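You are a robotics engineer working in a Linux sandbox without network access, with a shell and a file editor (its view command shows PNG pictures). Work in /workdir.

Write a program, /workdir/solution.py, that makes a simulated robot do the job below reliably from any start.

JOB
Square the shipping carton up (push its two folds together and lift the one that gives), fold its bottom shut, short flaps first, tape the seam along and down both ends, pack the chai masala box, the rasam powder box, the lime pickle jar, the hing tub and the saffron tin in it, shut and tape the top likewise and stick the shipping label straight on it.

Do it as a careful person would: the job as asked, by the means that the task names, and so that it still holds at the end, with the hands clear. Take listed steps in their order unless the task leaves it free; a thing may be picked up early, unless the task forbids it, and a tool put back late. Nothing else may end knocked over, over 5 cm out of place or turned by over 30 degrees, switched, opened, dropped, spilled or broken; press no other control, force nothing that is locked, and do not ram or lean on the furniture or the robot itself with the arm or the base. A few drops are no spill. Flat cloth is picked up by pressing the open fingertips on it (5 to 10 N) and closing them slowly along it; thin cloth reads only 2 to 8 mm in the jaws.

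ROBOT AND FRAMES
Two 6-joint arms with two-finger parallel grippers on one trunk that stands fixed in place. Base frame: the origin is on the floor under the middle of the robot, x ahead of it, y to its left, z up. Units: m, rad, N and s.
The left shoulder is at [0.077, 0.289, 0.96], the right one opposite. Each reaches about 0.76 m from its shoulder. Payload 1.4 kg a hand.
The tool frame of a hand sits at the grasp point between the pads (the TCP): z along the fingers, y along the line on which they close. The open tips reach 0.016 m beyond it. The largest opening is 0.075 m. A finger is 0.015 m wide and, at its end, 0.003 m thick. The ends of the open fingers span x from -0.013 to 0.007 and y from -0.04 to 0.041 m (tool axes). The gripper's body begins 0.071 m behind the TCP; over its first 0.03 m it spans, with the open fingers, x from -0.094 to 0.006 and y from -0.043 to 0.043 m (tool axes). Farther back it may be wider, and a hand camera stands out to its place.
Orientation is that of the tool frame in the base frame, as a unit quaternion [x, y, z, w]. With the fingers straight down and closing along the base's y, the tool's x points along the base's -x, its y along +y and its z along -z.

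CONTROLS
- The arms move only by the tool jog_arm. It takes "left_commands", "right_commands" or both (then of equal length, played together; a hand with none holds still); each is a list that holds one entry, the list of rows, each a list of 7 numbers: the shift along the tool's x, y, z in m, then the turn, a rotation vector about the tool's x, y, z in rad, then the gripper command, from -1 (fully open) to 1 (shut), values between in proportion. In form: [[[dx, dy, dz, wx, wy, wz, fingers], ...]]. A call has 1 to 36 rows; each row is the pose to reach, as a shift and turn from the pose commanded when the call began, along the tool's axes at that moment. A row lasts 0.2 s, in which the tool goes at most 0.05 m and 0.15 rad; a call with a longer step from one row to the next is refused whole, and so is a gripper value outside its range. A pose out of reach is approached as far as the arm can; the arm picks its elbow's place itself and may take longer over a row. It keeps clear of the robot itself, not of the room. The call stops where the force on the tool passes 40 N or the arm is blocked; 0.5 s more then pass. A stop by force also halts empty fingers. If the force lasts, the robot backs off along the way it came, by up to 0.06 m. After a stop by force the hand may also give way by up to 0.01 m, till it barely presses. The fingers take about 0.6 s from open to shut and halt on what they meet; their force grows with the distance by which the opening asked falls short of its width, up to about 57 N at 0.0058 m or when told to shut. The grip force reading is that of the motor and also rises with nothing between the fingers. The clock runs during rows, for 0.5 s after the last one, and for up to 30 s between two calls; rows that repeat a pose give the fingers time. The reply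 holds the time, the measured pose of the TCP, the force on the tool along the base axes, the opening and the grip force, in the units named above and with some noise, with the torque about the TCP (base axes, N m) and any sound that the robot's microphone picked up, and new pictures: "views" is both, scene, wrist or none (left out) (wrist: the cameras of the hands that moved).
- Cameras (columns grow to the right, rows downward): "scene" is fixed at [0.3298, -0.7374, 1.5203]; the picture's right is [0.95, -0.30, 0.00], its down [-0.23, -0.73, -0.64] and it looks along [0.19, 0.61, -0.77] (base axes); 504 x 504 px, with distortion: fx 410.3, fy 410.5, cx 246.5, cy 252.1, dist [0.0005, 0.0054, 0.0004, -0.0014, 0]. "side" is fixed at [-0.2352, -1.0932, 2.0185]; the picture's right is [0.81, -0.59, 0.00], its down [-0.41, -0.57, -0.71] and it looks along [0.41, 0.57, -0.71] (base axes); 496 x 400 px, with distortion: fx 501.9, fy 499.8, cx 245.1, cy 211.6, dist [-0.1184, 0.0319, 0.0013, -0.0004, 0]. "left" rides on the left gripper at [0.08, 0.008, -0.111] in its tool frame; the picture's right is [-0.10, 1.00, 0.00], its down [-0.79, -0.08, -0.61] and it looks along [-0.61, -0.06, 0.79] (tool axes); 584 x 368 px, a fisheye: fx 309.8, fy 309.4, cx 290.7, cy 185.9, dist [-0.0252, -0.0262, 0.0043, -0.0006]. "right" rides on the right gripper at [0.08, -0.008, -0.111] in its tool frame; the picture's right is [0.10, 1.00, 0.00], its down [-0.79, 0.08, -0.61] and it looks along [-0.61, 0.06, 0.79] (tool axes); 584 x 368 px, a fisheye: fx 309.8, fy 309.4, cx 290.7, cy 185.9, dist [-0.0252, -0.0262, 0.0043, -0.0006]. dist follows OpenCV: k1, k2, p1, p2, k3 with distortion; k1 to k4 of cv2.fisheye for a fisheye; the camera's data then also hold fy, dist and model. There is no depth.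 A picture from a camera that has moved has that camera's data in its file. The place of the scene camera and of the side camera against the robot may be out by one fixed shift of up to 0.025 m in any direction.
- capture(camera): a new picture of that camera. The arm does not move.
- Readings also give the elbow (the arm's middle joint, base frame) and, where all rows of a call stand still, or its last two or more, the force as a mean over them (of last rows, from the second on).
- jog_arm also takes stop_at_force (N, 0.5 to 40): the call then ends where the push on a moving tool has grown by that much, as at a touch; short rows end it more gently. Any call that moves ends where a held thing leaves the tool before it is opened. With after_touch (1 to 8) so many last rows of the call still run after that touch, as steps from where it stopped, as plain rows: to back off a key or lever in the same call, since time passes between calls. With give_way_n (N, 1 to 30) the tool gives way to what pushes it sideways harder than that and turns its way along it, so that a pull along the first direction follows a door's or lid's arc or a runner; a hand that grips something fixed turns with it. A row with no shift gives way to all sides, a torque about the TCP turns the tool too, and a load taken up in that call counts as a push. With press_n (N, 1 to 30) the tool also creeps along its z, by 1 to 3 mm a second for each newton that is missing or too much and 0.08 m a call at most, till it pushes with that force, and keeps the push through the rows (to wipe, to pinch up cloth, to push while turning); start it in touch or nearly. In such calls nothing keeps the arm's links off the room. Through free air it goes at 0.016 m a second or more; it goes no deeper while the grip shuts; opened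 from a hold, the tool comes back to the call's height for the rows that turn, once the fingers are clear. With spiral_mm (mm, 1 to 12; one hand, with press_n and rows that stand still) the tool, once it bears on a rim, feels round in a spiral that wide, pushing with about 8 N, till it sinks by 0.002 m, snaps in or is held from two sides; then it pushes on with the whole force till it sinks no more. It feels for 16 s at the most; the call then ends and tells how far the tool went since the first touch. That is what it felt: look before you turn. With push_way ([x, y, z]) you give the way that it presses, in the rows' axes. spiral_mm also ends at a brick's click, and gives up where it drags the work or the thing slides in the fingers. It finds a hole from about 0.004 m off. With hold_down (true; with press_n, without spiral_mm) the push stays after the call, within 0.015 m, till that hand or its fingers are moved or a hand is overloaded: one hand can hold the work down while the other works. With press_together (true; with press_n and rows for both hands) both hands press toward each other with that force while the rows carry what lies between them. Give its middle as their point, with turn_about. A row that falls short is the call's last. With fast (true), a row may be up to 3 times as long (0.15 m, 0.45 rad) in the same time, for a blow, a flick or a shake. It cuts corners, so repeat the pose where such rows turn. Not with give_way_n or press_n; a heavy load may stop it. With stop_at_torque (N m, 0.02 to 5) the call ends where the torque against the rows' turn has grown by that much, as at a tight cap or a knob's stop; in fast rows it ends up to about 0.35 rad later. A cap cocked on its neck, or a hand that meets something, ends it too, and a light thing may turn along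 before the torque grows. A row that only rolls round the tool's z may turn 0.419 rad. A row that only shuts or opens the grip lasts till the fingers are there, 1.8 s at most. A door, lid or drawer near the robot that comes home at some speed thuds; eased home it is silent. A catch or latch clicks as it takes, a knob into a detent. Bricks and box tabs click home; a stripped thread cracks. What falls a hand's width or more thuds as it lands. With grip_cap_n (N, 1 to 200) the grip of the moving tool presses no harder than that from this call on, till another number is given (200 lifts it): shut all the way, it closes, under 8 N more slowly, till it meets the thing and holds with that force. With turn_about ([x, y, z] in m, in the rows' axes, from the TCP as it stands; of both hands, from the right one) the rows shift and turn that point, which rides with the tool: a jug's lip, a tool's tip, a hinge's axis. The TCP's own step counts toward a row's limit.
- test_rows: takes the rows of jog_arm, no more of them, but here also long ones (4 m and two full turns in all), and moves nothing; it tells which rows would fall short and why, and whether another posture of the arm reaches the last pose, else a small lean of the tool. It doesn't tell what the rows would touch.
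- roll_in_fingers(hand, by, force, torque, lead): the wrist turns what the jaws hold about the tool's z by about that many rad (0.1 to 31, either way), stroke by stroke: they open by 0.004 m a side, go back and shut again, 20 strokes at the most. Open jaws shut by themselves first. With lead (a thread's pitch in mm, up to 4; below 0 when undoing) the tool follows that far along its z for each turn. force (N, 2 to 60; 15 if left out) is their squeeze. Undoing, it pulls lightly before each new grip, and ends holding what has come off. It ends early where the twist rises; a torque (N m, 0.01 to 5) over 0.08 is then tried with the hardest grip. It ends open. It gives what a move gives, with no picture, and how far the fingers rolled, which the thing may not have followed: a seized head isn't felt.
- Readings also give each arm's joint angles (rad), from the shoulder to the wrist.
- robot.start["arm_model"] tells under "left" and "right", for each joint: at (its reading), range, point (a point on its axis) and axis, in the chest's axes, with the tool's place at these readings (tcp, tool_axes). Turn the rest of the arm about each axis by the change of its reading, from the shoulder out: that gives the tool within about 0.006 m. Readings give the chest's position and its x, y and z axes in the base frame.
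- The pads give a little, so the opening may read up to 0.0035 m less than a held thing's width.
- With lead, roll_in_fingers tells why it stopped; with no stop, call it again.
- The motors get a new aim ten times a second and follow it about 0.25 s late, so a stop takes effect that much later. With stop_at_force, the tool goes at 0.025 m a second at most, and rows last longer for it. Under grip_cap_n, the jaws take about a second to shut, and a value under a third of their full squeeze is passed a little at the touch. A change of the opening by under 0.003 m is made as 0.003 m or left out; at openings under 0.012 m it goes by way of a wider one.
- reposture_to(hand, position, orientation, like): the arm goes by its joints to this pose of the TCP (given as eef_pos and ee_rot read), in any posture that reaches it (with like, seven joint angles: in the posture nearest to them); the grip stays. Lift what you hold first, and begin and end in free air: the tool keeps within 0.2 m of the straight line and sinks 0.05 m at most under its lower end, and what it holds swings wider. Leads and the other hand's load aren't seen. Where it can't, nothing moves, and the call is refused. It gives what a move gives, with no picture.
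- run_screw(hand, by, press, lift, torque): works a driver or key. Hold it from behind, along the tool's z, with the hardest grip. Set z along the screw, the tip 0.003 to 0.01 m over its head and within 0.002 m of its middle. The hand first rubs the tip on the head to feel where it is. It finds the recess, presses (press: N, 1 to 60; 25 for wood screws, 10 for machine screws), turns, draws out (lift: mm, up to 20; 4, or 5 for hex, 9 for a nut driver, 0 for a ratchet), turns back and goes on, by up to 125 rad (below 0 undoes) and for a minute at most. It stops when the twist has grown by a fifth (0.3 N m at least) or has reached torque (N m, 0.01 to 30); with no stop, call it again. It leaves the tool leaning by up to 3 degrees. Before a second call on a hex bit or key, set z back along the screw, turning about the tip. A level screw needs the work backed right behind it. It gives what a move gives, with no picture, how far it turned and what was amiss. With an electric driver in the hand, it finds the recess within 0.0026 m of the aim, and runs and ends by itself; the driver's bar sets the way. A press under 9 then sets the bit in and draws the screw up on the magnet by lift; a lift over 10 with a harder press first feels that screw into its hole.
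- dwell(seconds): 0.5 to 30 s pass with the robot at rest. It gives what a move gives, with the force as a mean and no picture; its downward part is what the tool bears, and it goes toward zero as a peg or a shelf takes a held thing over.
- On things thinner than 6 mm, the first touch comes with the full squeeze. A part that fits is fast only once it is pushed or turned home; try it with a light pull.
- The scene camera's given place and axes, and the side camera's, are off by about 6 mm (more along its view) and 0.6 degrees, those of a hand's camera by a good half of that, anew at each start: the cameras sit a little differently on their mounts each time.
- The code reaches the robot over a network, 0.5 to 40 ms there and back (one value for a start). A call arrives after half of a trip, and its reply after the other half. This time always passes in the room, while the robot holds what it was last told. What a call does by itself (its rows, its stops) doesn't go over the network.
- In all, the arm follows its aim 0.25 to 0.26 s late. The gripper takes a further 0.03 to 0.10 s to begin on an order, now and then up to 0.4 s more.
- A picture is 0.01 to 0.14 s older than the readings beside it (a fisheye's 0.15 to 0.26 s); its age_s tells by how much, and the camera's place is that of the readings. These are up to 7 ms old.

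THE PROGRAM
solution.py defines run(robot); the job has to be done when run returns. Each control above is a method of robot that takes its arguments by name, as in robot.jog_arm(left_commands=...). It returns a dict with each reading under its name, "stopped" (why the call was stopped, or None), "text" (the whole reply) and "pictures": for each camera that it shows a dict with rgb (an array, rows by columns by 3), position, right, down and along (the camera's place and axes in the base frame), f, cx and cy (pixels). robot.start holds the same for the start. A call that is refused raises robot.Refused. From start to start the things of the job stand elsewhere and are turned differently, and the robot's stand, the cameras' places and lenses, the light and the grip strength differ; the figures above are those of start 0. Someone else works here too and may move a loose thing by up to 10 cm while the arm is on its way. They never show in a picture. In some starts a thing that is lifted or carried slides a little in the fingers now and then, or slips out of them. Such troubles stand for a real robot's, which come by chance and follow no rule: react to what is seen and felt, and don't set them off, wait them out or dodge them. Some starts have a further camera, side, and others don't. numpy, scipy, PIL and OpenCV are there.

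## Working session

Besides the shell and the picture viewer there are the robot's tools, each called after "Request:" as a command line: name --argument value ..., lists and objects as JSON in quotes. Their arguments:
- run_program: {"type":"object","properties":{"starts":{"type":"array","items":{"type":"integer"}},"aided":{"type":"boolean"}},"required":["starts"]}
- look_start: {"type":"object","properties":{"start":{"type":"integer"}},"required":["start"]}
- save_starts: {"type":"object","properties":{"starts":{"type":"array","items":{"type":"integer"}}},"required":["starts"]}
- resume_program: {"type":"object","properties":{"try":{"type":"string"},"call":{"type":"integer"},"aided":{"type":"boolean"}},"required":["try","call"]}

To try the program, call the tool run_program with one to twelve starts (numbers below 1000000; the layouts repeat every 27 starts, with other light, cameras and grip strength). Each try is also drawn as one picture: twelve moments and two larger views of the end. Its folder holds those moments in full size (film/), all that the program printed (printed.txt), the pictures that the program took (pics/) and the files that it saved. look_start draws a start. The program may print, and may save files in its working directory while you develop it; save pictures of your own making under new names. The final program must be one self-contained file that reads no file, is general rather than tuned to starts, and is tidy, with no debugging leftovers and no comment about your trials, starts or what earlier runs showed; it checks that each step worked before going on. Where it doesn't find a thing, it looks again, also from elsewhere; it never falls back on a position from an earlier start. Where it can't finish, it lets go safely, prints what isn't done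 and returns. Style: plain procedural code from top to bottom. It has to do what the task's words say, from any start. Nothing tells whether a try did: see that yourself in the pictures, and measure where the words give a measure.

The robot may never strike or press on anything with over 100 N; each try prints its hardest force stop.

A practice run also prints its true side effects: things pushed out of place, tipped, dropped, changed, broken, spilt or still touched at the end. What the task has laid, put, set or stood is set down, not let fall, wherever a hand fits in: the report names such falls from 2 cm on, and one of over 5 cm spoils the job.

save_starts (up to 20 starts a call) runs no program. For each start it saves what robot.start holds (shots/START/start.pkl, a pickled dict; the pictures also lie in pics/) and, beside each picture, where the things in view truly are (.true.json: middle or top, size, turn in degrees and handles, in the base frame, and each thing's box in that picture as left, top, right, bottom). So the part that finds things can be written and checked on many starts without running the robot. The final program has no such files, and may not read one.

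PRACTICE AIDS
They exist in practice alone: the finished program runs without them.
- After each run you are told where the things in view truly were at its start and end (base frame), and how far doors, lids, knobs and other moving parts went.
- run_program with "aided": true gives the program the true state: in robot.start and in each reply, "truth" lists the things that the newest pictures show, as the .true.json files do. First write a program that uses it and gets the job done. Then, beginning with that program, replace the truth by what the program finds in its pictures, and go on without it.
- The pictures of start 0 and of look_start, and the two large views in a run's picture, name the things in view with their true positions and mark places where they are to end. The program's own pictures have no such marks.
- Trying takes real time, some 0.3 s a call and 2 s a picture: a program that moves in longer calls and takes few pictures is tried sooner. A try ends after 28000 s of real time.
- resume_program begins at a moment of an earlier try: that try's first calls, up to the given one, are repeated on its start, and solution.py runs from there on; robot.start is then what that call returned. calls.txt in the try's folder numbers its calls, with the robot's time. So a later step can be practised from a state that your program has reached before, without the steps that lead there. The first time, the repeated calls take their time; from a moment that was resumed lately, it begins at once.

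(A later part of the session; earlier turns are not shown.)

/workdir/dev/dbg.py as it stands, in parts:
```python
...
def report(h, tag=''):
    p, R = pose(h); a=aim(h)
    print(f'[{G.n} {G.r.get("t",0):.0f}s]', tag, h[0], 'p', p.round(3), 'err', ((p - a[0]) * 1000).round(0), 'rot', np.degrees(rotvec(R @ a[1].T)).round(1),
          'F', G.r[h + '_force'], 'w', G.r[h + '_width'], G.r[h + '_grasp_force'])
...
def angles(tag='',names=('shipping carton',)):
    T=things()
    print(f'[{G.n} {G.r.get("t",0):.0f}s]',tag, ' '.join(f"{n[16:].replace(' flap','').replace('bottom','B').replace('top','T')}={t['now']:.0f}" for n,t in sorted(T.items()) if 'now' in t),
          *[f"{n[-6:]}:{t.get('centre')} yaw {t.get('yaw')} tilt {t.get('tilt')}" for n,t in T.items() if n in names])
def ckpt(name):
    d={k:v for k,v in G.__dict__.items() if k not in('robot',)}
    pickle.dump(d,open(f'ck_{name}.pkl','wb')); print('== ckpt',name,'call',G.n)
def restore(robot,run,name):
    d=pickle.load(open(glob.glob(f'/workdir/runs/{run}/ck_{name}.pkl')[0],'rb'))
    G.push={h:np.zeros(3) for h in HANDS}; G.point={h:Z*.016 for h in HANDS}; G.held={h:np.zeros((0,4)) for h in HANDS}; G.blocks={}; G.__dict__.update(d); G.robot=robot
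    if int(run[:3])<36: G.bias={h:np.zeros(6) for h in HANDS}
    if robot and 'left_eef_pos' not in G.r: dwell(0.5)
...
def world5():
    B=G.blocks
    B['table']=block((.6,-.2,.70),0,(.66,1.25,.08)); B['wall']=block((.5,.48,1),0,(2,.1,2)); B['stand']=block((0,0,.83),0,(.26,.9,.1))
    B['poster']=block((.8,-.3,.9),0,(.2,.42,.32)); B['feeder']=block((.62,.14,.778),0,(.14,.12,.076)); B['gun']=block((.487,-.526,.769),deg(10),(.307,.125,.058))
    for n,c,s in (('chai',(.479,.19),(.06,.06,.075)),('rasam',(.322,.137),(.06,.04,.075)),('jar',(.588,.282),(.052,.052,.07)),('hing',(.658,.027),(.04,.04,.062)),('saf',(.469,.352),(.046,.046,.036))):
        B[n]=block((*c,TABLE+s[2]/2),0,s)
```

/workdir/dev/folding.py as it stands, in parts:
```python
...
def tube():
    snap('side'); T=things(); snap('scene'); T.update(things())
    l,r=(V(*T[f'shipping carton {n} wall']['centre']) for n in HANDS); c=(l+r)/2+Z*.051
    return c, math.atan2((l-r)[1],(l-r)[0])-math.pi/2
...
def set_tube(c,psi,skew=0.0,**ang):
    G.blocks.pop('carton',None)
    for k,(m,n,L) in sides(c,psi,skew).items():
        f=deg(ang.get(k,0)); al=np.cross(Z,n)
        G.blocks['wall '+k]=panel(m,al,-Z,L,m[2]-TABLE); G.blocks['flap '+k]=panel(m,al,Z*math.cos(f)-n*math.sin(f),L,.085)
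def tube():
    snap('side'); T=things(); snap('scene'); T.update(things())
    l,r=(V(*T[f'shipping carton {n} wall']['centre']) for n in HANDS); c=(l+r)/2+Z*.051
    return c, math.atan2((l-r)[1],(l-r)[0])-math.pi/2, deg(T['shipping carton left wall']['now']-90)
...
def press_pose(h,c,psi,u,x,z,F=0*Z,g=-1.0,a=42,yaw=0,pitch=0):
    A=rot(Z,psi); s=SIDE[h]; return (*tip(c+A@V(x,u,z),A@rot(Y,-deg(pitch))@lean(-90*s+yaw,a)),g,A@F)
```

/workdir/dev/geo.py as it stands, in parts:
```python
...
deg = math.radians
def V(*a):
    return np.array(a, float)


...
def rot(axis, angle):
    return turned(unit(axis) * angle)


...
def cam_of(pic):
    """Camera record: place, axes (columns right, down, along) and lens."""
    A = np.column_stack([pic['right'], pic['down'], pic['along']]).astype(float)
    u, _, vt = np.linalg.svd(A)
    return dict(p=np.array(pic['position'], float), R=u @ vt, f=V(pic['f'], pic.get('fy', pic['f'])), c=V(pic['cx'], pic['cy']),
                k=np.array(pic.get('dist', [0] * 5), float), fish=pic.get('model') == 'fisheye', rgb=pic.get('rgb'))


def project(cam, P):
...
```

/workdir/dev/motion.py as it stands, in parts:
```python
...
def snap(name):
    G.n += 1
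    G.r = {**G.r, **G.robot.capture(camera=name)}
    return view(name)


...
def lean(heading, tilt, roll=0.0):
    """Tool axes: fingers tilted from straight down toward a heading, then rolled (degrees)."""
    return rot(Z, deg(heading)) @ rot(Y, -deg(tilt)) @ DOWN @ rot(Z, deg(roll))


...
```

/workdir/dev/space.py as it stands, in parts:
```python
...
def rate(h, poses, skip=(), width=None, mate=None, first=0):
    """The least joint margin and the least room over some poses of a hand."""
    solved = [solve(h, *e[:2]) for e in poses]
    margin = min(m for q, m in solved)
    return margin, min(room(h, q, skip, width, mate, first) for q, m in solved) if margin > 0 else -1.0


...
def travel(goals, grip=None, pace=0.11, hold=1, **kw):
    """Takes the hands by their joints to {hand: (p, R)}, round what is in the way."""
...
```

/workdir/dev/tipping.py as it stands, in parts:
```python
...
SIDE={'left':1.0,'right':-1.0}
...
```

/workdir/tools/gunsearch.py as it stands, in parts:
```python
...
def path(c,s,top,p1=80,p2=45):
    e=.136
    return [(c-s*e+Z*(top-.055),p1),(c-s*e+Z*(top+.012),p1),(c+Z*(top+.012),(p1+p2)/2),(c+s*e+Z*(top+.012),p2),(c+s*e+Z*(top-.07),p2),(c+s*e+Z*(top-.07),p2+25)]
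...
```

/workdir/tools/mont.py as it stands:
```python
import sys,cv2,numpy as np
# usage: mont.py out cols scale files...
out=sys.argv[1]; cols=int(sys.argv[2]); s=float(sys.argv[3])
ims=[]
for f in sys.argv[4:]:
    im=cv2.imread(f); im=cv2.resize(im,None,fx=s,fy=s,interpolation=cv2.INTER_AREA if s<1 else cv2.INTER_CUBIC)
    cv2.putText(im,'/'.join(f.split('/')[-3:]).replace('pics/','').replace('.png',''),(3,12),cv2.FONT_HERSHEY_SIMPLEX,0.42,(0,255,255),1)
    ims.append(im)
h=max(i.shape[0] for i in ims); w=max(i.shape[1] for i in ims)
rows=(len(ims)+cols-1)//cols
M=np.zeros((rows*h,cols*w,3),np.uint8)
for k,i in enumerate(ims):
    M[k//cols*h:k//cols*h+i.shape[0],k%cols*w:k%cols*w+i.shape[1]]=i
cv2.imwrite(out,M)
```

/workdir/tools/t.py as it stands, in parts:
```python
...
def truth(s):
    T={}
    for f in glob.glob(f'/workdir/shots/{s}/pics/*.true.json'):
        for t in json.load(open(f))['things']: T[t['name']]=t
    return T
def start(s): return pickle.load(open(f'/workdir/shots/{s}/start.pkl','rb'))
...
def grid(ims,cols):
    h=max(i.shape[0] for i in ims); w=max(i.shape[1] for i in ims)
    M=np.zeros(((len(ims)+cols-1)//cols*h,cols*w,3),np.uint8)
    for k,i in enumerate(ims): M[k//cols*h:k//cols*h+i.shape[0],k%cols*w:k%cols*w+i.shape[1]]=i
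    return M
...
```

View /workdir/v/a.png

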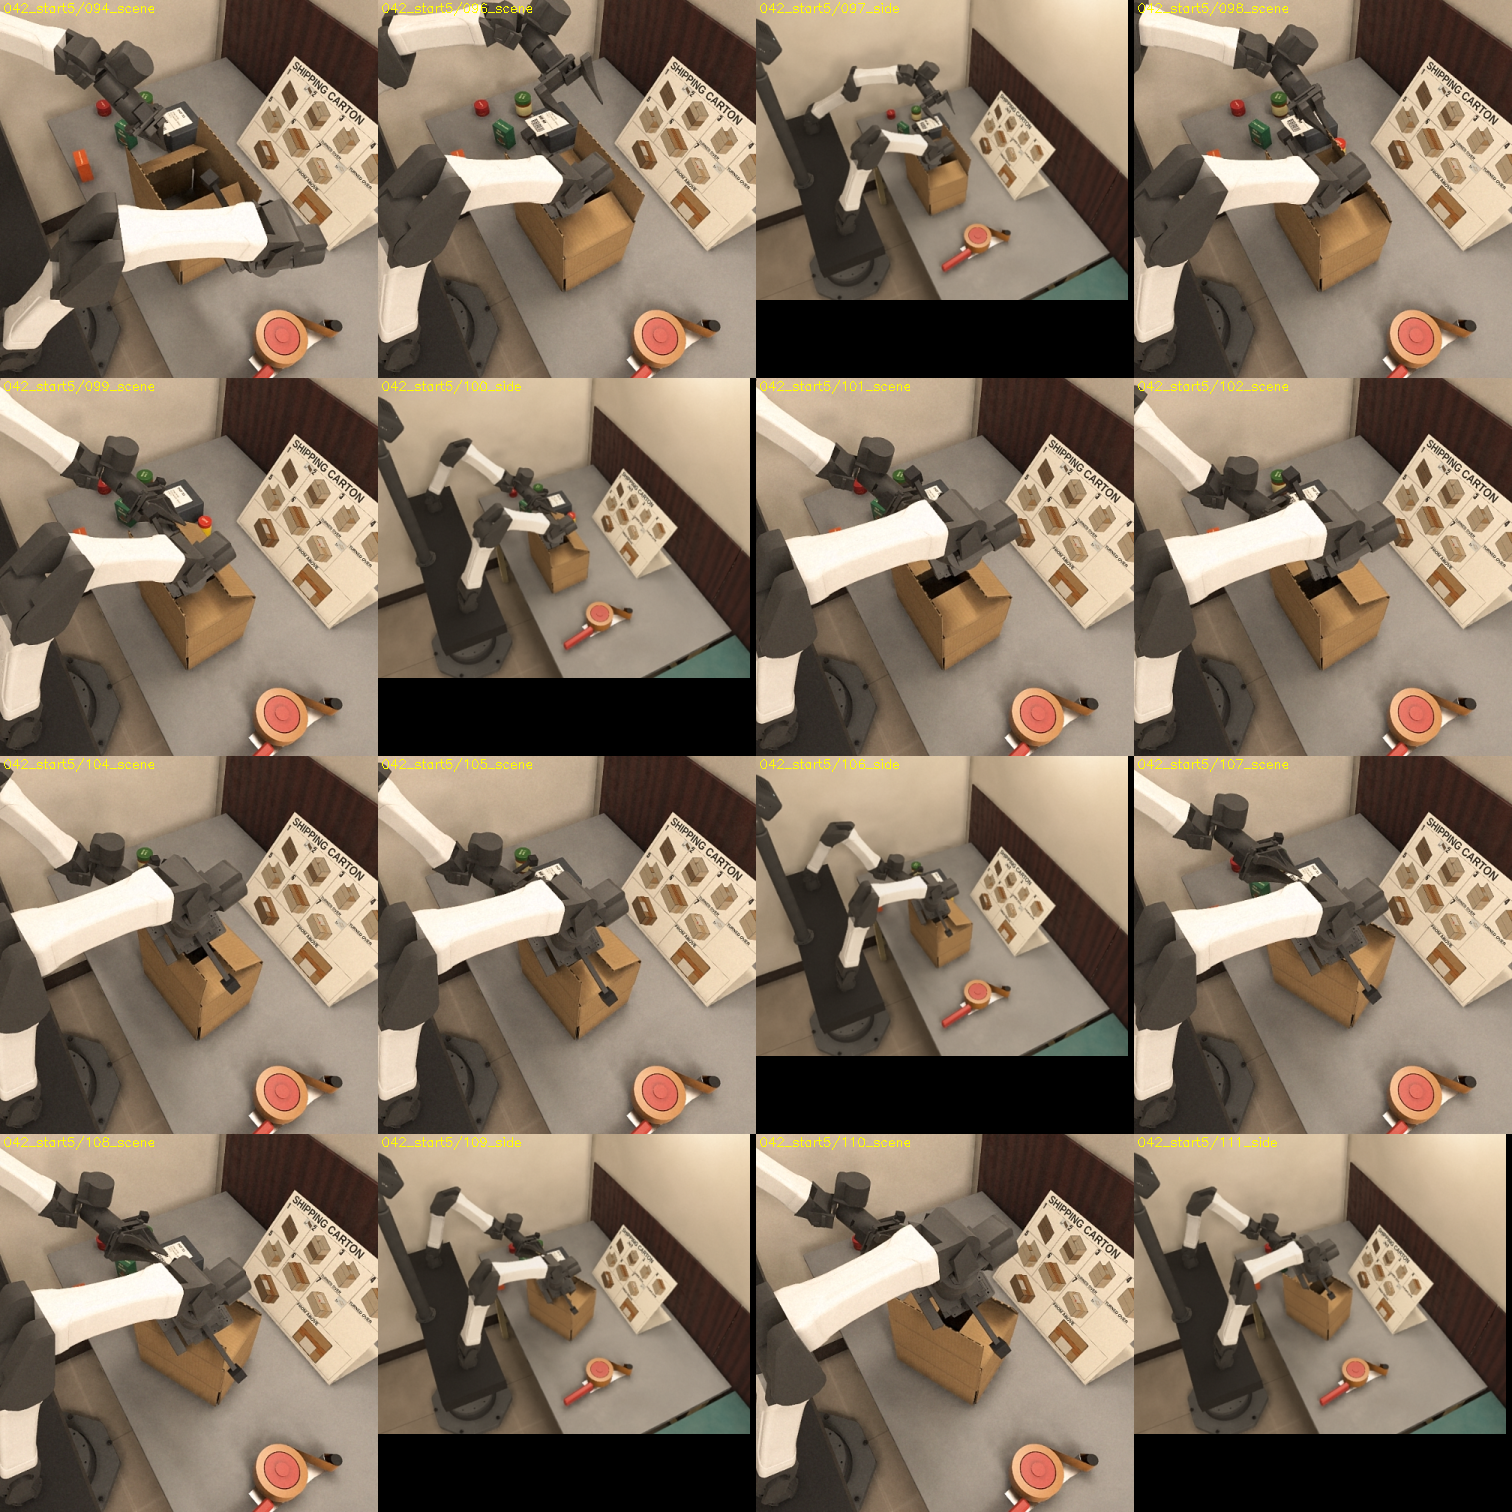

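```bash
cd /workdir; cat >> dev/folding.py <<'EOF'
def long_pinch(h,c,psi,ph,extra,a,roll,u,d=.06,g=1.0,down=0.0,side=1):
    s=SIDE[h]; A=rot(Z,psi)
    return (*tip(c+A@(V(.086*side,s*u,0)+rot(Y,-side*deg(ph))@Z*d),A@rot(Y,-side*deg(ph+extra))@lean(-90*s,a,roll)),g,-Z*down)
EOF
cat > tools/s1.py <<'EOF'
import sys; sys.path.insert(0,'/workdir/dev')
from folding import *
restore(None,'040_start5','lock'); world5()
psi=0.0
for c in (V(.483,-.195,.927),V(.44,-.13,.927),V(.44,-.13,.846)):
 print(c)
 for h,side in (('right',-1),('right',1),('left',-1),('left',1)):
  res=[]
  for a in (30,42,55,66,78):
   for roll in (0,180):
    for u in (.08,.095):
      M=[]
      for ph,ex,d,w in ((0,15,.12,.05),(0,15,.06,.05),(0,0,.06,0),(25,8,.06,0),(50,8,.06,0)):
        set_tube(c,psi,0,left=90,right=90,**{'far':ph if side>0 else 55,'near':ph if side<0 else 0})
        M.append(rate(h,[long_pinch(h,c,psi,ph,ex,a,roll,u,d,side=side)],('flap far' if side>0 else 'flap near',),w))
      M=np.array(M); res.append((min(M[:,0].min()/20,M[:,1].min()),a,roll,u,M.min(0).round(3)))
  for r in sorted(res,key=lambda r:-r[0])[:3]: print('   ',h,side,r[1:])
EOF
python3 tools/s1.py
```

```text
[ 0.483 -0.195  0.927]
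    right -1 (30, 0, 0.08, array([-1.057, -1.   ]))
    right -1 (30, 0, 0.095, array([-1.063, -1.   ]))
    right -1 (30, 180, 0.08, array([-1.057, -1.   ]))
    right 1 (30, 0, 0.08, array([-0.443, -1.   ]))
    right 1 (30, 0, 0.095, array([-0.463, -1.   ]))
    right 1 (30, 180, 0.08, array([-0.384, -1.   ]))
    left -1 (78, 0, 0.095, array([0.277, 0.014]))
    left -1 (78, 0, 0.08, array([0.301, 0.008]))
    left -1 (66, 0, 0.095, array([0.21 , 0.006]))
    left 1 (78, 0, 0.095, array([0.435, 0.035]))
    left 1 (78, 0, 0.08, array([0.421, 0.033]))
    left 1 (30, 0, 0.08, array([-1.334, -1.   ]))
[ 0.44  -0.13   0.927]
    right -1 (30, 0, 0.08, array([-1.04, -1.  ]))
    right -1 (30, 0, 0.095, array([-1.05, -1.  ]))
    right -1 (30, 180, 0.08, array([-0.869, -1.   ]))
    right 1 (30, 0, 0.08, array([-0.316, -1.   ]))
    right 1 (30, 0, 0.095, array([-0.335, -1.   ]))
    right 1 (30, 180, 0.08, array([-0.102, -1.   ]))
    left -1 (78, 0, 0.095, array([0.198, 0.014]))
    left -1 (78, 0, 0.08, array([0.226, 0.008]))
    left -1 (66, 0, 0.095, array([0.184, 0.006]))
    left 1 (66, 0, 0.095, array([0.521, 0.021]))
    left 1 (78, 0, 0.08, array([0.386, 0.033]))
    left 1 (78, 0, 0.095, array([0.363, 0.035]))
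[ 0.44  -0.13   0.846]
    right -1 (30, 0, 0.08, array([-0.892, -1.   ]))
    right -1 (30, 0, 0.095, array([-0.902, -1.   ]))
    right -1 (30, 180, 0.08, array([-0.609, -1.   ]))
    right 1 (30, 180, 0.08, array([0.253, 0.018]))
    right 1 (42, 180, 0.08, array([0.247, 0.017]))
    right 1 (30, 180, 0.095, array([0.224, 0.018]))
    left -1 (78, 0, 0.095, array([0.199, 0.014]))
    left -1 (78, 0, 0.08, array([0.226, 0.008]))
    left -1 (66, 0, 0.095, array([0.184, 0.006]))
    left 1 (66, 0, 0.095, array([0.521, 0.021]))
    left 1 (78, 0, 0.08, array([0.387, 0.018]))
    left 1 (78, 0, 0.095, array([0.363, 0.018]))
```

```bash
cd /workdir; cat > solution.py <<'EOF'
import sys; sys.path.insert(0, '/workdir/dev')
from folding import *
def run(robot):
    restore(robot,'042_start5','far'); world5()
    c=V(.483,-.195,.927); psi=deg(1); set_tube(c,psi,0,left=90,right=90,far=68)
    def run(L,tag,step=.012,**kw):
        go(L,step=step,views='scene',**kw); angles(tag)
        for h in L: report(h)
    def fp(ph,F,out=0):
        f=deg(ph); return press_pose('right',c,psi,-.04,.085-.05*math.sin(f),.05*math.cos(f)+.003+out,V(-.3*math.cos(f),0,-1)*F,1.0,a=35,pitch=4)
    print(rate('right',[fp(68,0,.04)]),rate('right',[fp(90,0)],first=22))
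    travel({'right':fp(68,0,.04)},grip=1.0)
    run({'right':[fp(68,0),fp(68,4)]},'on')
    p,R=aim('left')
    run({'left':[(p,R,.4),(p,R,.4),(p+V(0,.07,.025),R,.4)]},'left off')
    run({'right':[fp(80,8),fp(90,12),fp(90,12)]},'far shut')
    c,psi,sk=tube(); print(c,psi,sk); set_tube(c,psi,0,left=90,right=90,far=90)
    lp=lambda ph,ex,**k: long_pinch('left',c,psi,ph,ex,78,0,.09,side=-1,**k)
    a=lp(0,0,g=0); 
    travel({'left':(a[0]+V(0,.06,.03),a[1])},grip=-.3)
    run({'left':[lp(0,5,g=-.3),lp(0,5,g=.4),lp(3,5,g=.7),lp(8,8,down=1),lp(8,8,down=1)]},'pinch')
    run({'left':[lp(25,8,down=2),lp(45,8,down=2)]},'45',turn=.08)
    a=lp(25,0,g=.2)
    run({'left':[lp(25,0),a,(a[0]+V(0,.06,.03),a[1],.2)]},'free')
    set_tube(c,psi,0,left=90,right=90,far=90,near=26)
    pr=lambda x,z,F=0*Z: press_pose('left',c,psi,.06,x,z,F,a=52)
    print([rate('left',[pr(x,z)],first=22) for x,z in ((-.045,.1),(-.03,.055),(0,.003))])
    travel({'left':pr(-.045,.11)},grip=-1.0)
    run({'left':[pr(-.045,.058),pr(-.02,.055,V(3,0,-2)),pr(0,.04,V(3,0,-4)),pr(0,.02,V(1,0,-6)),pr(0,.002,V(0,0,-12)),pr(0,.002,V(0,0,-18))]},'shut')
    run({'right':[fp(90,0,.01),fp(90,0,.08)]},'right off'); snap('side')
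    print(tube()); ckpt('shut')
EOF
```

```text
(no output)
```

Request:
resume_program --try "042_start5" --call 73 --aided true

```text
start 5: the program crashed; ended at 237 s after 16 calls; force stops 1, the hardest at 40 N; side effects: order carton left bottom is still touched; order carton front bottom is still touched; picture: runs/043_start5/film.png
truly, at the start (base frame, m): shipping carton middle [0.478, -0.105, 0.742], turned -90.0 degrees; chai masala box middle [0.479, 0.19, 0.777], turned -68.0 degrees; shipping carton inside top [0.433, -0.105, 0.828], turned -90.0 degrees; rasam powder box middle [0.333, 0.112, 0.777], turned 81.0 degrees; lime pickle jar middle [0.588, 0.282, 0.775], turned -138.0 degrees; hing tub middle [0.658, 0.027, 0.771], turned -71.0 degrees; saffron tin middle [0.469, 0.352, 0.758], turned 96.0 degrees; shipping label middle [0.603, 0.14, 0.815], turned -90.0 degrees; shipping carton left bottom flap middle [0.388, -0.07, 0.749], turned to 0.0 degrees (shut 90.0, open 0.0); shipping carton front bottom flap middle [0.384, -0.105, 0.742], turned to 0.0 degrees (shut 90.0, open 0.0); shipping carton left wall middle [0.478, -0.07, 0.749], turned to 2.0 degrees (shut 90.0, open 0.0); shipping carton back bottom flap middle [0.384, -0.275, 0.752], turned to 0.0 degrees (shut 90.0, open 0.0); shipping carton right bottom flap middle [0.388, -0.31, 0.745], turned to -0.0 degrees (shut 90.0, open 0.0); shipping carton back wall middle [0.478, -0.275, 0.752], turned to 178.0 degrees (shut 90.0, open 0.0); label feeder middle [0.629, 0.14, 0.777], turned -90.0 degrees; shipping carton left top flap middle [0.568, -0.07, 0.749], turned to 0.0 degrees (shut 90.0, open 0.0)
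truly, at the end (base frame, m): shipping carton middle [0.423, -0.182, 0.876], turned -97.0 degrees; chai masala box middle [0.479, 0.19, 0.777], turned -68.0 degrees; shipping carton inside top [0.509, -0.193, 0.921], turned -97.0 degrees; rasam powder box middle [0.322, 0.137, 0.777], turned 82.0 degrees; lime pickle jar middle [0.588, 0.282, 0.775], turned -138.0 degrees; hing tub middle [0.658, 0.027, 0.771], turned -71.0 degrees; saffron tin middle [0.469, 0.352, 0.758], turned 96.0 degrees; shipping label middle [0.603, 0.14, 0.815], turned -90.0 degrees; shipping carton left bottom flap middle [0.521, -0.112, 0.923], turned to 90.0 degrees (shut 90.0, open 0.0); shipping carton front bottom flap middle [0.449, -0.185, 0.962], turned to 36.6 degrees (shut 90.0, open 0.0); shipping carton back bottom flap middle [0.563, -0.194, 0.954], turned to 51.4 degrees (shut 90.0, open 0.0); shipping carton left wall middle [0.525, -0.069, 0.876], turned to 92.1 degrees (shut 90.0, open 0.0); shipping carton right bottom flap middle [0.498, -0.268, 0.924], turned to 88.6 degrees (shut 90.0, open 0.0); shipping carton back wall middle [0.596, -0.198, 0.876], turned to 87.9 degrees (shut 90.0, open 0.0); shipping carton left top flap middle [0.525, -0.069, 0.786], turned to -0.0 degrees (shut 90.0, open 0.0); shipping carton front top flap middle [0.423, -0.182, 0.783], turned to -0.3 degrees (shut 90.0, open 0.0)
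truly, parts that move: shipping carton left bottom flap turns from 90 (shut) to 0 (open) degrees: 0 at the start, 0 to 93.7 on the way, 90 at the end; shipping carton front bottom flap turns from 90 (shut) to 0 (open) degrees: 0 at the start, -1.2 to 49.7 on the way, 36.6 at the end; shipping carton left wall turns from 90 (shut) to 0 (open) degrees: 2 at the start, 2 to 92.1 on the way, 92.1 at the end; shipping carton back bottom flap turns from 90 (shut) to 0 (open) degrees: 0 at the start, -5.6 to 89.7 on the way, 51.4 at the end; shipping carton right bottom flap turns from 90 (shut) to 0 (open) degrees: -0 at the start, -0 to 89.7 on the way, 88.6 at the end; shipping carton back wall turns from 90 (shut) to 0 (open) degrees: 178 at the start, 87.8 to 178 on the way, 87.9 at the end; shipping carton left top flap turns from 90 (shut) to 0 (open) degrees: 0 at the start, 0 to 0 on the way, -0 at the end; shipping carton right wall turns from 90 (shut) to 0 (open) degrees: 88 at the start, 87.8 to 92.1 on the way, 92.1 at the end
-0.196, 0.876] yaw -89.0 tilt 90
[77 216s]  r p [ 0.516 -0.244  0.948] err [ 1. -1.  1.] rot [ 0.2 -0.3  0. ] F [-0.6, -0.1, 2.4] w 0.0 0.6
[ 0.487 -0.191  0.927] 0.024585209369860195 0.03665191429188082
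[81 222s] pinch back B=89 back wall=88 front B=13 left B=90 left wall=92 right B=90 right T=0 right wall=92 carton:[0.398, -0.196, 0.877] yaw -88.0 tilt 90
[81 222s]  l p [ 0.413 -0.093  0.983] err [ 6. -5. -7.] rot [ 0.3 -1.4  0.5] F [-5.8, 3.4, -0.4] w 0.0027 59.3
[82 224s] 45 back B=88 back wall=88 front B=50 left B=90 left wall=92 right B=90 right T=0 right wall=92 carton:[0.4, -0.196, 0.876] yaw -88.0 tilt 90
[82 224s]  l p [ 0.446 -0.093  0.964] err [ 2. -6. -8.] rot [-0.1 -1.7 -0. ] F [-5.6, 3.4, 3.4] w 0.0027 59.2
[83 228s] free back B=88 back wall=88 front B=22 left B=90 left wall=92 right B=90 right T=0 right wall=92 carton:[0.4, -0.196, 0.876] yaw -88.0 tilt 90
[83 228s]  l p [ 0.429 -0.033  1.011] err [ 4. -6. -4.] rot [-0.  -0.   0.3] F [5.1, -3.1, -0.5] w 0.0297 0.0
[(0.3373307244349951, np.float64(0.08023719916529239)), (0.5441299079768768, np.float64(0.03640978226869239)), (0.5182516020357529, np.float64(0.005182691796035581))]
[85 235s] shut back B=87 back wall=88 front B=36 left B=90 left T=-0 left wall=92 right B=89 right wall=92 carton:[0.423, -0.182, 0.876] yaw -97.0 tilt 90
[85 235s]  l p [ 0.471 -0.111  0.938] err [-14.   7.  -1.] rot [ 0.9  5.7 -0. ] F [-2.7, 3.8, 18.8] w 0.0751 0.1
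   !! reach right 1 -0.31 [-0.    0.92  0.32  1.85  0.96 -1.6 ] [ 0.5223 -0.2393  1.0231]
[86 237s] right off back B=51 back wall=88 front B=37 front T=-0 left B=90 left T=-0 left wall=92 right B=89 carton:[0.423, -0.182, 0.876] yaw -97.0 tilt 90
[86 237s]  r p [ 0.592 -0.241  1.032] err [70. -2.  9.] rot [ -0.1 -16.9   0.1] F [-4.1, -1.6, -1.1] w 0.0 0.0
Traceback (most recent call last):
  File "solution.py", line 31, in run
    print(tube()); ckpt('shut')
          ~~~~^^
  File "/workdir/dev/folding.py", line 31, in tube
    l,r=(V(*T[f'shipping carton {n} wall']['centre']) for n in HANDS); c=(l+r)/2+Z*.051
    ^^^
  File "/workdir/dev/folding.py", line 31, in <genexpr>
    l,r=(V(*T[f'shipping carton {n} wall']['centre']) for n in HANDS); c=(l+r)/2+Z*.051
            ~^^^^^^^^^^^^^^^^^^^^^^^^^^^^^
KeyError: 'shipping carton right wall'
```

```bash
cd /workdir; head -12 runs/043_start5/printed.txt; python3 tools/mont.py v/a.png 4 0.75 $(ls runs/043_start5/pics/*.png | tail -13 | head -12)
```

```text
(np.float64(-0.08937560876727058), -1.0) (np.float64(0.21443791576802362), np.float64(0.042281998559763154))
[75 212s] on back B=67 back wall=88 front B=-1 left B=89 left T=-0 left wall=92 right B=88 right wall=92 carton:[0.398, -0.196, 0.876] yaw -89.0 tilt 90
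[75 212s]  r p [ 0.519 -0.244  0.97 ] err [-2. -1.  8.] rot [-1.1 -0.2 -0.8] F [4.6, 0.4, 6.0] w 0.0 45.3
[76 214s] left off back B=67 back wall=88 front B=-1 left B=89 left wall=92 right B=88 right T=0 right wall=92 carton:[0.398, -0.196, 0.876] yaw -89.0 tilt 90
[76 214s]  l p [ 0.515 -0.005  0.973] err [-1. -1. -1.] rot [ 0.6 -0.1 -0.1] F [5.2, -2.4, -1.1] w 0.0227 0.1
   stopped: stopped in row 3 (right hand): the force on the tool passed its limit at 40 N (the readings are from after the stop); the commanded pose is now the measured one []
[77 216s] far shut back B=90 back wall=88 front B=-1 left B=90 left wall=92 right B=90 right T=0 right wall=92 carton:[0.4, -0.196, 0.876] yaw -89.0 tilt 90
[77 216s]  r p [ 0.516 -0.244  0.948] err [ 1. -1.  1.] rot [ 0.2 -0.3  0. ] F [-0.6, -0.1, 2.4] w 0.0 0.6
[ 0.487 -0.191  0.927] 0.024585209369860195 0.03665191429188082
[81 222s] pinch back B=89 back wall=88 front B=13 left B=90 left wall=92 right B=90 right T=0 right wall=92 carton:[0.398, -0.196, 0.877] yaw -88.0 tilt 90
[81 222s]  l p [ 0.413 -0.093  0.983] err [ 6. -5. -7.] rot [ 0.3 -1.4  0.5] F [-5.8, 3.4, -0.4] w 0.0027 59.3
[82 224s] 45 back B=88 back wall=88 front B=50 left B=90 left wall=92 right B=90 right T=0 right wall=92 carton:[0.4, -0.196, 0.876] yaw -88.0 tilt 90
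```

View /workdir/v/a.png

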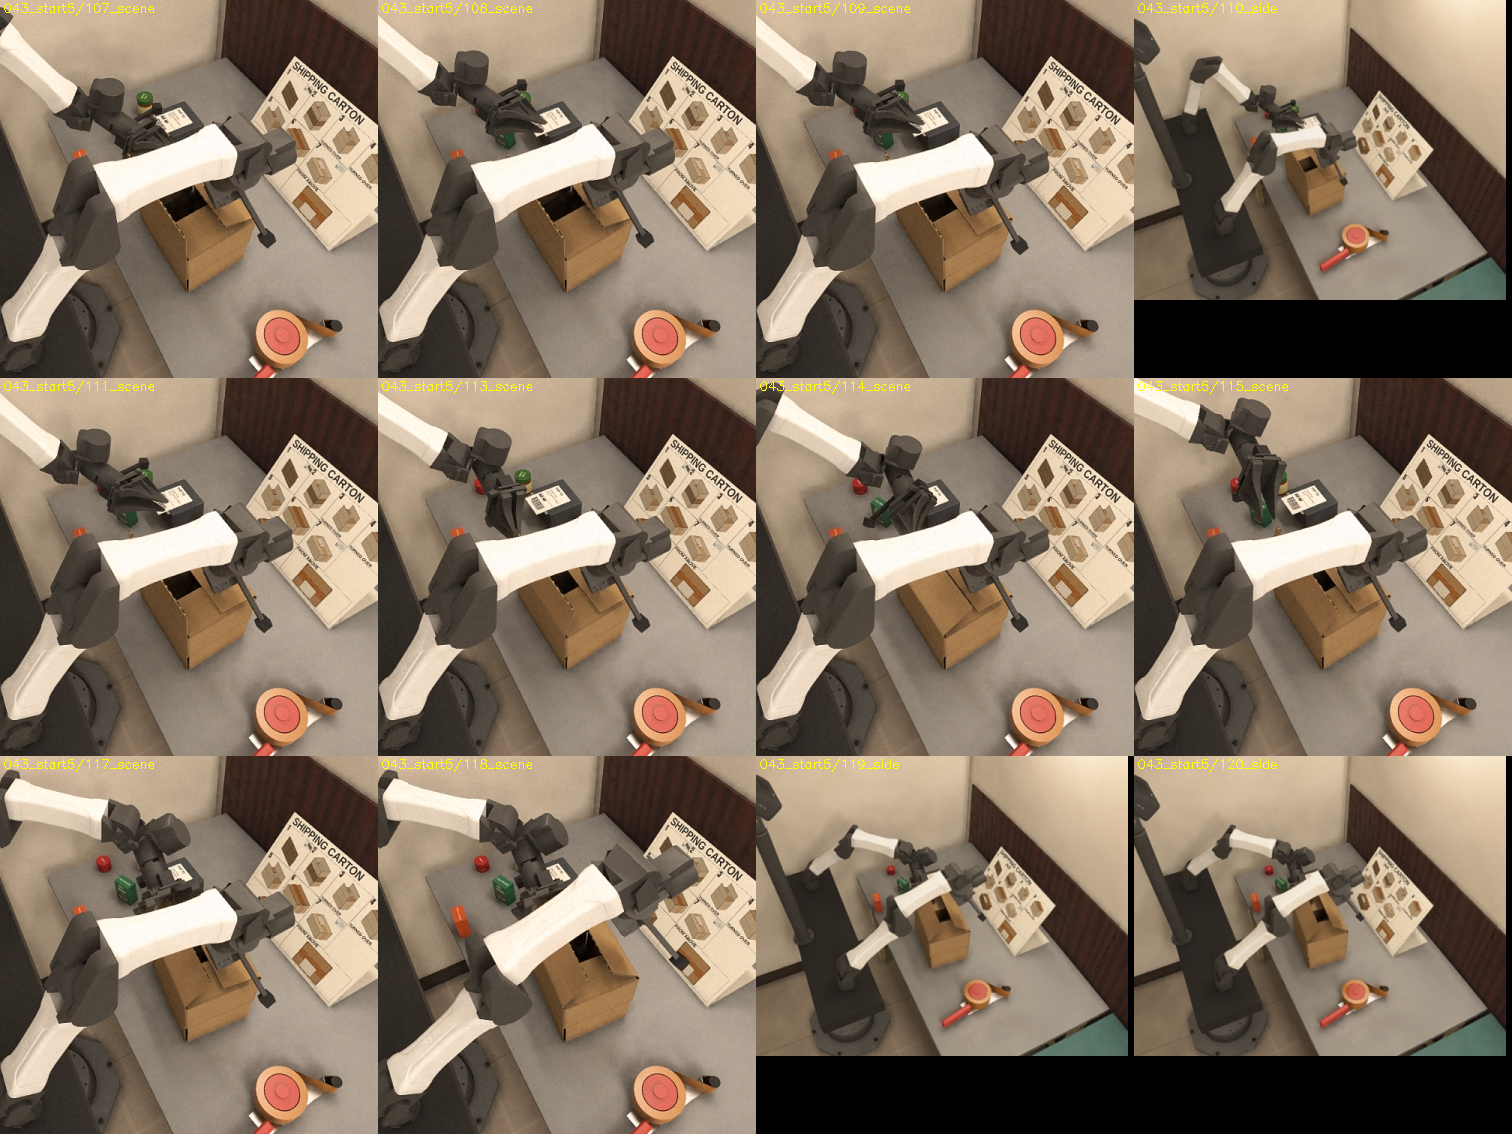

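```bash
cd /workdir; cat tools/t.py; cat tools/ortho.py; cat tools/plan.py | head -60; cat dev/vision.py
```

```text
import sys; sys.path.insert(0,'/workdir/dev')
from geo import *
import pickle,json,glob
def truth(s):
    T={}
    for f in glob.glob(f'/workdir/shots/{s}/pics/*.true.json'):
        for t in json.load(open(f))['things']: T[t['name']]=t
    return T
def start(s): return pickle.load(open(f'/workdir/shots/{s}/start.pkl','rb'))
def loadcam(f):
    f=f.replace('.png','')
    d=json.load(open(f+'.json')); d['rgb']=cv2.imread(f+'.png')[...,::-1].copy(); return cam_of(d)
def big(cam,s=2): return cv2.resize(cam['rgb'][...,::-1],None,fx=s,fy=s,interpolation=cv2.INTER_CUBIC)
def line(im,cam,a,b,col=(0,255,0),s=2,n=12):
    P=np.linspace(a,b,n); px=(project(cam,P)+0.5)*s-0.5
    cv2.polylines(im,[np.round(px*8).astype(np.int32)],False,col,1,cv2.LINE_AA,3)
def poly(im,cam,P,col=(0,255,0),s=2):
    for i in range(len(P)): line(im,cam,P[i],P[(i+1)%len(P)],col,s)
def grid(ims,cols):
    h=max(i.shape[0] for i in ims); w=max(i.shape[1] for i in ims)
    M=np.zeros(((len(ims)+cols-1)//cols*h,cols*w,3),np.uint8)
    for k,i in enumerate(ims): M[k//cols*h:k//cols*h+i.shape[0],k%cols*w:k%cols*w+i.shape[1]]=i
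    return M
def flat_truth(s):
    T=truth(s); b=T['shipping carton back wall']; l=T['shipping carton left wall']
    u=unit((V(*l['centre'])-V(*b['centre']))*V(1,1,0)); c=V(*b['centre'])+u*0.085
    return V(c[0],c[1],math.atan2(u[1],u[0])-math.pi/2)
from t import *
def ortho(cam,c,yaw,z,xr,yr,S=3000,grid=0.02):
    xs=np.arange(xr[0],xr[1],1/S); ys=np.arange(yr[1],yr[0],-1/S)
    P=np.stack([*np.meshgrid(xs,ys),np.zeros((len(ys),len(xs)))],-1)@rot(Z,yaw).T+V(c[0],c[1],z)
    px=project(cam,P).astype(np.float32)
    im=cv2.remap(cam['rgb'][...,::-1],px[...,0],px[...,1],cv2.INTER_CUBIC)
    o=im.copy()
    for x in np.arange(math.ceil(xr[0]/grid)*grid,xr[1],grid):
        u=int(round((x-xr[0])*S)); cv2.line(o,(u,0),(u,im.shape[0]),(255,255,0)); cv2.putText(im,f'{x*1000:.0f}',(u+2,12),0,.4,(255,0,0))
    for y in np.arange(math.ceil(yr[0]/grid)*grid,yr[1],grid):
        v=int(round((yr[1]-y)*S)); cv2.line(o,(0,v),(im.shape[1],v),(255,255,0)); cv2.putText(im,f'{y*1000:.0f}',(2,v-2),0,.4,(255,0,0))
    return cv2.addWeighted(im,.7,o,.3,0)
from t import *
ims=[]
S=330
def px(P): P=np.atleast_2d(P); return np.round(np.stack([(0.45-P[:,1])*S,(0.8-P[:,0])*S],1)).astype(np.int32)
def rect(c,s,yaw): return np.array([V(*c[:2],0)+rot(Z,yaw)@V(a*s[0]/2,b*s[1]/2,0) for a,b in((1,1),(1,-1),(-1,-1),(-1,1))])
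for s in range(27):
    T=truth(s); f=flat_truth(s); im=np.full((int(.62*S),int(1.15*S),3),255,np.uint8)
    cv2.rectangle(im,(0,0),(im.shape[1]-1,im.shape[0]-1),(0,0,0))
    cv2.polylines(im,[px(rect(f,(.27,.41),f[2]))],True,(40,110,170),1); cv2.polylines(im,[px(rect(f,(.1,.41),f[2]))],True,(40,110,170),1)
    cv2.circle(im,tuple(px(V(*f[:2],0)+rot(Z,f[2])@V(0,.205,0))[0].tolist()),3,(255,0,0),-1)
    for n,col in (('chai masala box',(0,140,0)),('rasam powder box',(0,120,255)),('label feeder',(0,0,0)),('shipping label',(160,160,160))):
        t=T.get(n); t and cv2.polylines(im,[px(rect(t['centre'],t['size'],deg(t['yaw'])))],True,col,1)
    for n,col in (('lime pickle jar',(0,200,120)),('hing tub',(0,200,220)),('saffron tin',(0,0,220))):
        t=T.get(n); t and cv2.circle(im,tuple(px(V(*t['centre']))[0].tolist()),int(t['size'][0]/2*S),col,1)
    t=T.get('red tape gun')
    if t: cv2.polylines(im,[px(rect(t['centre'],t['size'],deg(t['yaw'])))],True,(0,0,255),1)
    if s in(0,5): print(t)
    cv2.putText(im,str(s),(3,14),0,0.5,(0,0,0))
    ims.append(im)
cv2.imwrite('/workdir/v/a.png',grid(ims,4))
from space import *
from scipy.ndimage import map_coordinates
from scipy.optimize import least_squares

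LONG, WIDE, FLAP, CARD = 0.24, 0.17, 0.085, 0.004


def learn_cast(cam):
    """The camera's colour cast, taken from the grey table top."""
    P = np.array([[x, y, TABLE] for x in np.arange(0.34, 0.8, 0.01) for y in np.arange(-0.7, 0.36, 0.01)])
    px = project(cam, P)
    im = cv2.GaussianBlur(cam['rgb'].astype(np.float32), (0, 0), 1.5)
    px = px[in_view(cam, px, 5)].astype(int)
    c = np.log(im[px[:, 1], px[:, 0]] + 4)
    d = np.stack([c[:, 0] - c[:, 1], c[:, 2] - c[:, 1]], 1)[(c[:, 1] > math.log(80)) & (c[:, 1] < math.log(195))]
    d = d[(d[:, 0] - d[:, 1] < 0.33) & (np.abs(d) < 0.25).all(1)]
    m = np.median(d, 0)
    m = np.median(d[np.abs(d - m).max(1) < 0.05], 0)
    G.cast[cam['name']] = np.exp(-V(m[0], 0, m[1])).astype(np.float32)


def in_view(cam, px, border):
    H, W = cam['rgb'].shape[:2]
    return (px[..., 0] > border) & (px[..., 0] < W - 1 - border) & (px[..., 1] > border) & (px[..., 1] < H - 1 - border)


def brown(cam):
    """Adds white-balanced colour maps to a view; returns red minus blue, which is about zero on the table."""
    if 'brown' not in cam:
        im = cv2.GaussianBlur(cam['rgb'].astype(np.float32), (0, 0), 0.7) * G.cast[cam['name']]
        lg = np.log(im + 4)
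        cam.update(im=im, brown=im[..., 0] - im[..., 2], rb=lg[..., 0] - lg[..., 2], rg=lg[..., 0] - lg[..., 1])
    return cam['brown']


def is_card(rb, rg):
    return (rb > 0.32) & (rb < 0.9) & (rg > 0.09) & (rg < 0.36) & (rg < 0.62 * rb)


def sample(img, px):
    return map_coordinates(img, [px[..., 1], px[..., 0]], order=1, mode='nearest')


def flat_edges(m=(0.136, 0.132, 0.003, 0.003)):
    """Outline of the flat carton's upper face: points, edge directions, outward directions (x to the top, y to the left fold)."""
    lo, sh, g1, g2 = m
    def z(y):
        return 0.0139 - max(0.0, y - 0.035) * 0.035
    segs = []
    for s in (-1, 1):
        segs += [((s * lo, -0.205 + g1), (s * lo, 0.035 - g1), s * X), ((s * sh, 0.035 + g2), (s * sh, 0.205 - g2), s * X),
                 ((s * 0.053, -0.205 + g1), (s * lo, -0.205 + g1), -Y), ((s * 0.05, 0.205 - g2), (s * sh, 0.205 - g2), Y)]
    segs += [((-0.049, -0.205), (0.049, -0.205), -Y), ((-0.045, 0.205), (0.045, 0.205), Y)]
    P, D, N = [], [], []
    for (a, b, n), k in zip(segs, [14, 10, 6, 6] * 2 + [6, 6]):
        a, b = V(*a, z(a[1])), V(*b, z(b[1]))
        for t in (np.arange(k) + 0.5) / k:
            P.append(a + (b - a) * t)
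            D.append(unit(b - a))
            N.append(n)
    return np.array(P), np.array(D), np.array(N)


def find_edges(cam, P, D, N, reach):
    """Searches across each projected edge for the step from card to something else."""
    f = brown(cam)
    px = project(cam, P)
    t = project(cam, P + D * 0.002) - px
    n = np.stack([t[:, 1], -t[:, 0]], 1) / (np.linalg.norm(t, axis=1, keepdims=True) + 1e-9)
    n *= np.sign(((project(cam, P + N * 0.002) - px) * n).sum(1) + 1e-12)[:, None]
    s = np.arange(-reach - 4, reach + 4.01, 0.5)
    Q = px[:, None] + n[:, None] * s[None, :, None]
    v = sample(f, Q)
    g = v[:, :-4] - v[:, 4:]
    k = np.arange(8, len(s) - 8)
    inner, outer = Q[:, k - 6], Q[:, k + 8]
    rb, rg = sample(cam['rb'], inner), sample(cam['rg'], inner)
    card = is_card(rb, rg)
    score = g[:, k - 2] * card * (1 - 0.4 * np.abs(s[k]) / (reach + 1))
    best = score.argmax(1)
    i, j = np.arange(len(P)), k[best] - 2
    a, b, c = g[i, j - 1], g[i, j], g[i, j + 1]
    off = s[k[best]] + 0.25 * np.clip((a - c) / np.minimum(a - 2 * b + c, -1e-6), -2, 2)
    hit = px + n * off[:, None]
    inside = sample(f, hit - n * 3)
    far = sample(cam['im'][..., 1], hit + n * 7)
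    ok = (score[i, best] > 0.2 * inside) & (inside > 18) & (far > 0.42 * sample(cam['im'][..., 1], hit - n * 3))
    ok &= in_view(cam, hit, 4) & (((P - cam['p']) @ cam['R'][:, 2]) > 0.02)
    return ok, hit, n


def ground(x0, x1, y0, y1, z, cell):
    xs, ys = np.arange(x0, x1, cell), np.arange(y0, y1, cell)
    return np.stack([*np.meshgrid(xs, ys, indexing='ij'), np.full((len(xs), len(ys)), z)], -1)


def find_flat(cams):
    """Place (x, y, turn) of the flat carton from whole pictures, or None."""
    P = ground(0.1, 0.95, -0.7, 0.3, TABLE + 0.012, 0.005)
    vote = np.zeros(P.shape[:2], np.float32)
    for cam in cams:
        brown(cam)
        px = project(cam, P)
        rb, rg, g = sample(cam['rb'], px), sample(cam['rg'], px), sample(cam['im'][..., 1], px)
        vote += in_view(cam, px, 2) * (g > 60) * (is_card(rb, rg) * 1.0 - (np.abs(rb) < 0.15) * (g < 200))
    k = np.arange(-56, 57) * 0.005
    a, b = np.meshgrid(k, k, indexing='ij')
    best = (0, None)
    for t in np.radians(np.arange(-90, 90, 2)):
        u, v = np.abs(a * math.cos(t) + b * math.sin(t)), np.abs(b * math.cos(t) - a * math.sin(t))
        inner, outer = (u < 0.134) & (v < 0.204), (u < 0.164) & (v < 0.234)
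        score = cv2.filter2D(vote, -1, (inner * 2.0 - outer).astype(np.float32) / outer.sum(), borderType=cv2.BORDER_CONSTANT)
        i = np.unravel_index(score.argmax(), score.shape)
        if score[i] > best[0]:
            best = (score[i], V(*P[i][:2], t))
    return best[1] if best[0] > 0.35 * len(cams) else None


def slot_side(cam, flat):
    """Positive if the dark slots between the flaps lie on the side where the model has them."""
    def dark(y):
        P = np.array([[[s * u, y + d, 0.012] for d in np.arange(-0.014, 0.0141, 0.001)] for s in (-1, 1) for u in np.linspace(0.062, 0.122, 7)])
        px = project(cam, V(*flat[:2], TABLE) + P @ rot(Z, flat[2]).T)
        g, ok = sample(cam['im'][..., 1], px), is_card(sample(cam['rb'], px), sample(cam['rg'], px)) & in_view(cam, px, 2)
        return ((1 - g.min(1) / np.median(g, 1)) * (ok[:, 0] & ok[:, -1])).sum()
    return dark(0.035) - dark(-0.035)


def nudged(cam, x):
    return dict(cam, p=cam['p'] + x[:3], R=turned(x[3:6]) @ cam['R'])


def sight_flat(cam, flat, reaches=(36, 28, 18, 10, 5, 3)):
    """The camera's place in the flat carton's frame, with the root of its information matrix, or None."""
    brown(cam)
    P, D, N = flat_edges()
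    A = rot(Z, flat[2])
    cam, x = dict(cam, p=A.T @ (cam['p'] - V(*flat[:2], TABLE)), R=A.T @ cam['R']), np.zeros(6)
    for reach in reaches:
        ok, hit, n = find_edges(nudged(cam, x), P, D, N, reach)
        if ok.sum() < 25:
            return None
        fit = least_squares(lambda x: np.r_[((project(nudged(cam, x), P[ok]) - hit[ok]) * n[ok]).sum(1), x * reach / V(.2, .2, .2, 1, 1, 1)],
                            x, loss='cauchy', f_scale=max(0.4, reach / 8), max_nfev=12)
        x = fit.x
    good = np.abs(fit.fun[:-6]) < 1.0
    if good.sum() < 40 or good.mean() < 0.75:
        return None
    cam = nudged(cam, x)
    keep = np.nonzero(ok)[0][good]
    J = np.stack([((project(nudged(cam, e * 1e-5), P[keep]) - project(cam, P[keep])) * n[keep]).sum(1) / 1e-5 for e in np.eye(6)], 1)
    cov = np.linalg.inv(J.T @ J + np.eye(6)) * 1.5 ** 2 + np.diag(V(.0008, .0008, .0008, .002, .002, .002) ** 2)
    return cam['p'], cam['R'], np.linalg.cholesky(np.linalg.inv(cov)).T


def finger_tip(cams):
    """Picture place of the shut fingertips; only the gripper is dark in all of a hand's pictures."""
    g = np.percentile([c['rgb'][110:200, 250:335].astype(np.float32).mean(2) for c in cams], 70, axis=0)
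    g = cv2.resize(g, None, fx=4, fy=4, interpolation=cv2.INTER_LINEAR)
    body = g < (np.median(g[300:, 140:200]) + np.median(g[:60])) / 2
    n, lab = cv2.connectedComponents(body.astype(np.uint8))
    body = lab == np.bincount(lab[-1][lab[-1] > 0]).argmax()
    top = int(np.argmax(body.sum(1) >= 16))
    return V(250 + (np.nonzero(body[top + 6:top + 18])[1].mean() + 0.5) / 4 - 0.5, 110 + top / 4 - 0.5)


def adjust(shots, tips, flat):
    """Fits both arms' unknowns and the carton's place to the hand cameras' sightings of the flat carton."""
    def misfit(x):
        A, c = rot(Z, x[46]), V(x[44], x[45], TABLE)
        out = []
        for i, h in enumerate(HANDS):
            arm = x[22 * i:22 * i + 22]
            sag_of = np.r_[0, arm[6:10], 0]
            for s in shots:
                if s['name'] == h and s['seen']:
                    p, R = eye(h, *place_of(h, s['q'] + arm[:6] + sag_of * s['weight'] - BACKLASH * s['way'], arm), arm)
                    out.append(s['seen'][2] @ np.r_[A.T @ (p - c) - s['seen'][0], cv2.Rodrigues(A.T @ R @ s['seen'][1].T)[0].ravel()])
            p, R = eye(h, np.zeros(3), np.eye(3), arm)
            out.append((project(dict(tips[h][0], p=p, R=R), V(0.0055, 0, 0.016)) - tips[h][1]) / 1.0)
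            out.append((arm - ARM_MEAN) / ARM_SPREAD)
            out.append((place_of(h, usual[h] + arm[:6] + sag_of * load[h], arm)[0] - fk(h, usual[h])[0]) / 0.005)
        return np.concatenate(out)
    usual = {h: ik(h, root(h) * V(1, 0.5, 0) + V(0.36, 0, 0.85), lean(0, 15))[0] for h in HANDS}
    load = {h: weight(h, usual[h]) for h in HANDS}
    for s in shots:
        s['weight'] = weight(s['name'], s['q'])
    fit = least_squares(misfit, np.r_[G.arm['left'], G.arm['right'], flat], loss='soft_l1', f_scale=2.0, x_scale=np.r_[ARM_SPREAD, ARM_SPREAD, .01, .01, .02], max_nfev=10)
    G.arm = {'left': fit.x[:22], 'right': fit.x[22:44]}
    for s in shots:
        s['p'], s['R'] = eye(s['name'], *place_of(s['name'], s['q'] + unseen(s['name'], s['q'], s['way'], G.arm[s['name']])))
    return fit.x[44:], math.sqrt((fit.fun ** 2).mean())
```

```bash
cd /workdir; cat > tools/plan2.py <<'EOF'
from t import *
ims=[]
S=330
for s in range(27):
    st=start(s); cam=cam_of(st['pictures']['scene'])
    xs=np.arange(.86,.16,-1/S); ys=np.arange(.48,-.72,-1/S)
    P=np.stack([*np.meshgrid(xs,ys,indexing='ij'),np.full((len(xs),len(ys)),.745)],-1)
    px=project(cam,P).astype(np.float32)
    im=cv2.remap(cam['rgb'][...,::-1],px[...,0],px[...,1],cv2.INTER_LINEAR)
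    def p(P): P=np.atleast_2d(P); return np.round(np.stack([(0.48-P[:,1])*S,(0.86-P[:,0])*S],1)).astype(np.int32)
    def rect(c,s,yaw): return np.array([V(*c[:2],0)+rot(Z,yaw)@V(a*s[0]/2,b*s[1]/2,0) for a,b in((1,1),(1,-1),(-1,-1),(-1,1))])
    T=truth(s)
    for n,col in (('label feeder',(0,255,255)),('shipping label',(255,255,0))):
        t=T.get(n); t and cv2.polylines(im,[p(rect(t['centre'],t['size'],deg(t['yaw'])))],True,col,1)
    cv2.polylines(im,[p(rect((.43,-.12),(.17,.24),0))],True,(0,255,0),1)
    cv2.putText(im,str(s),(3,14),0,0.5,(0,0,255),2)
    ims.append(im)
cv2.imwrite('/workdir/v/a.png',grid(ims,4))
EOF
cd tools; python3 plan2.py
```

```text
(no output)
```

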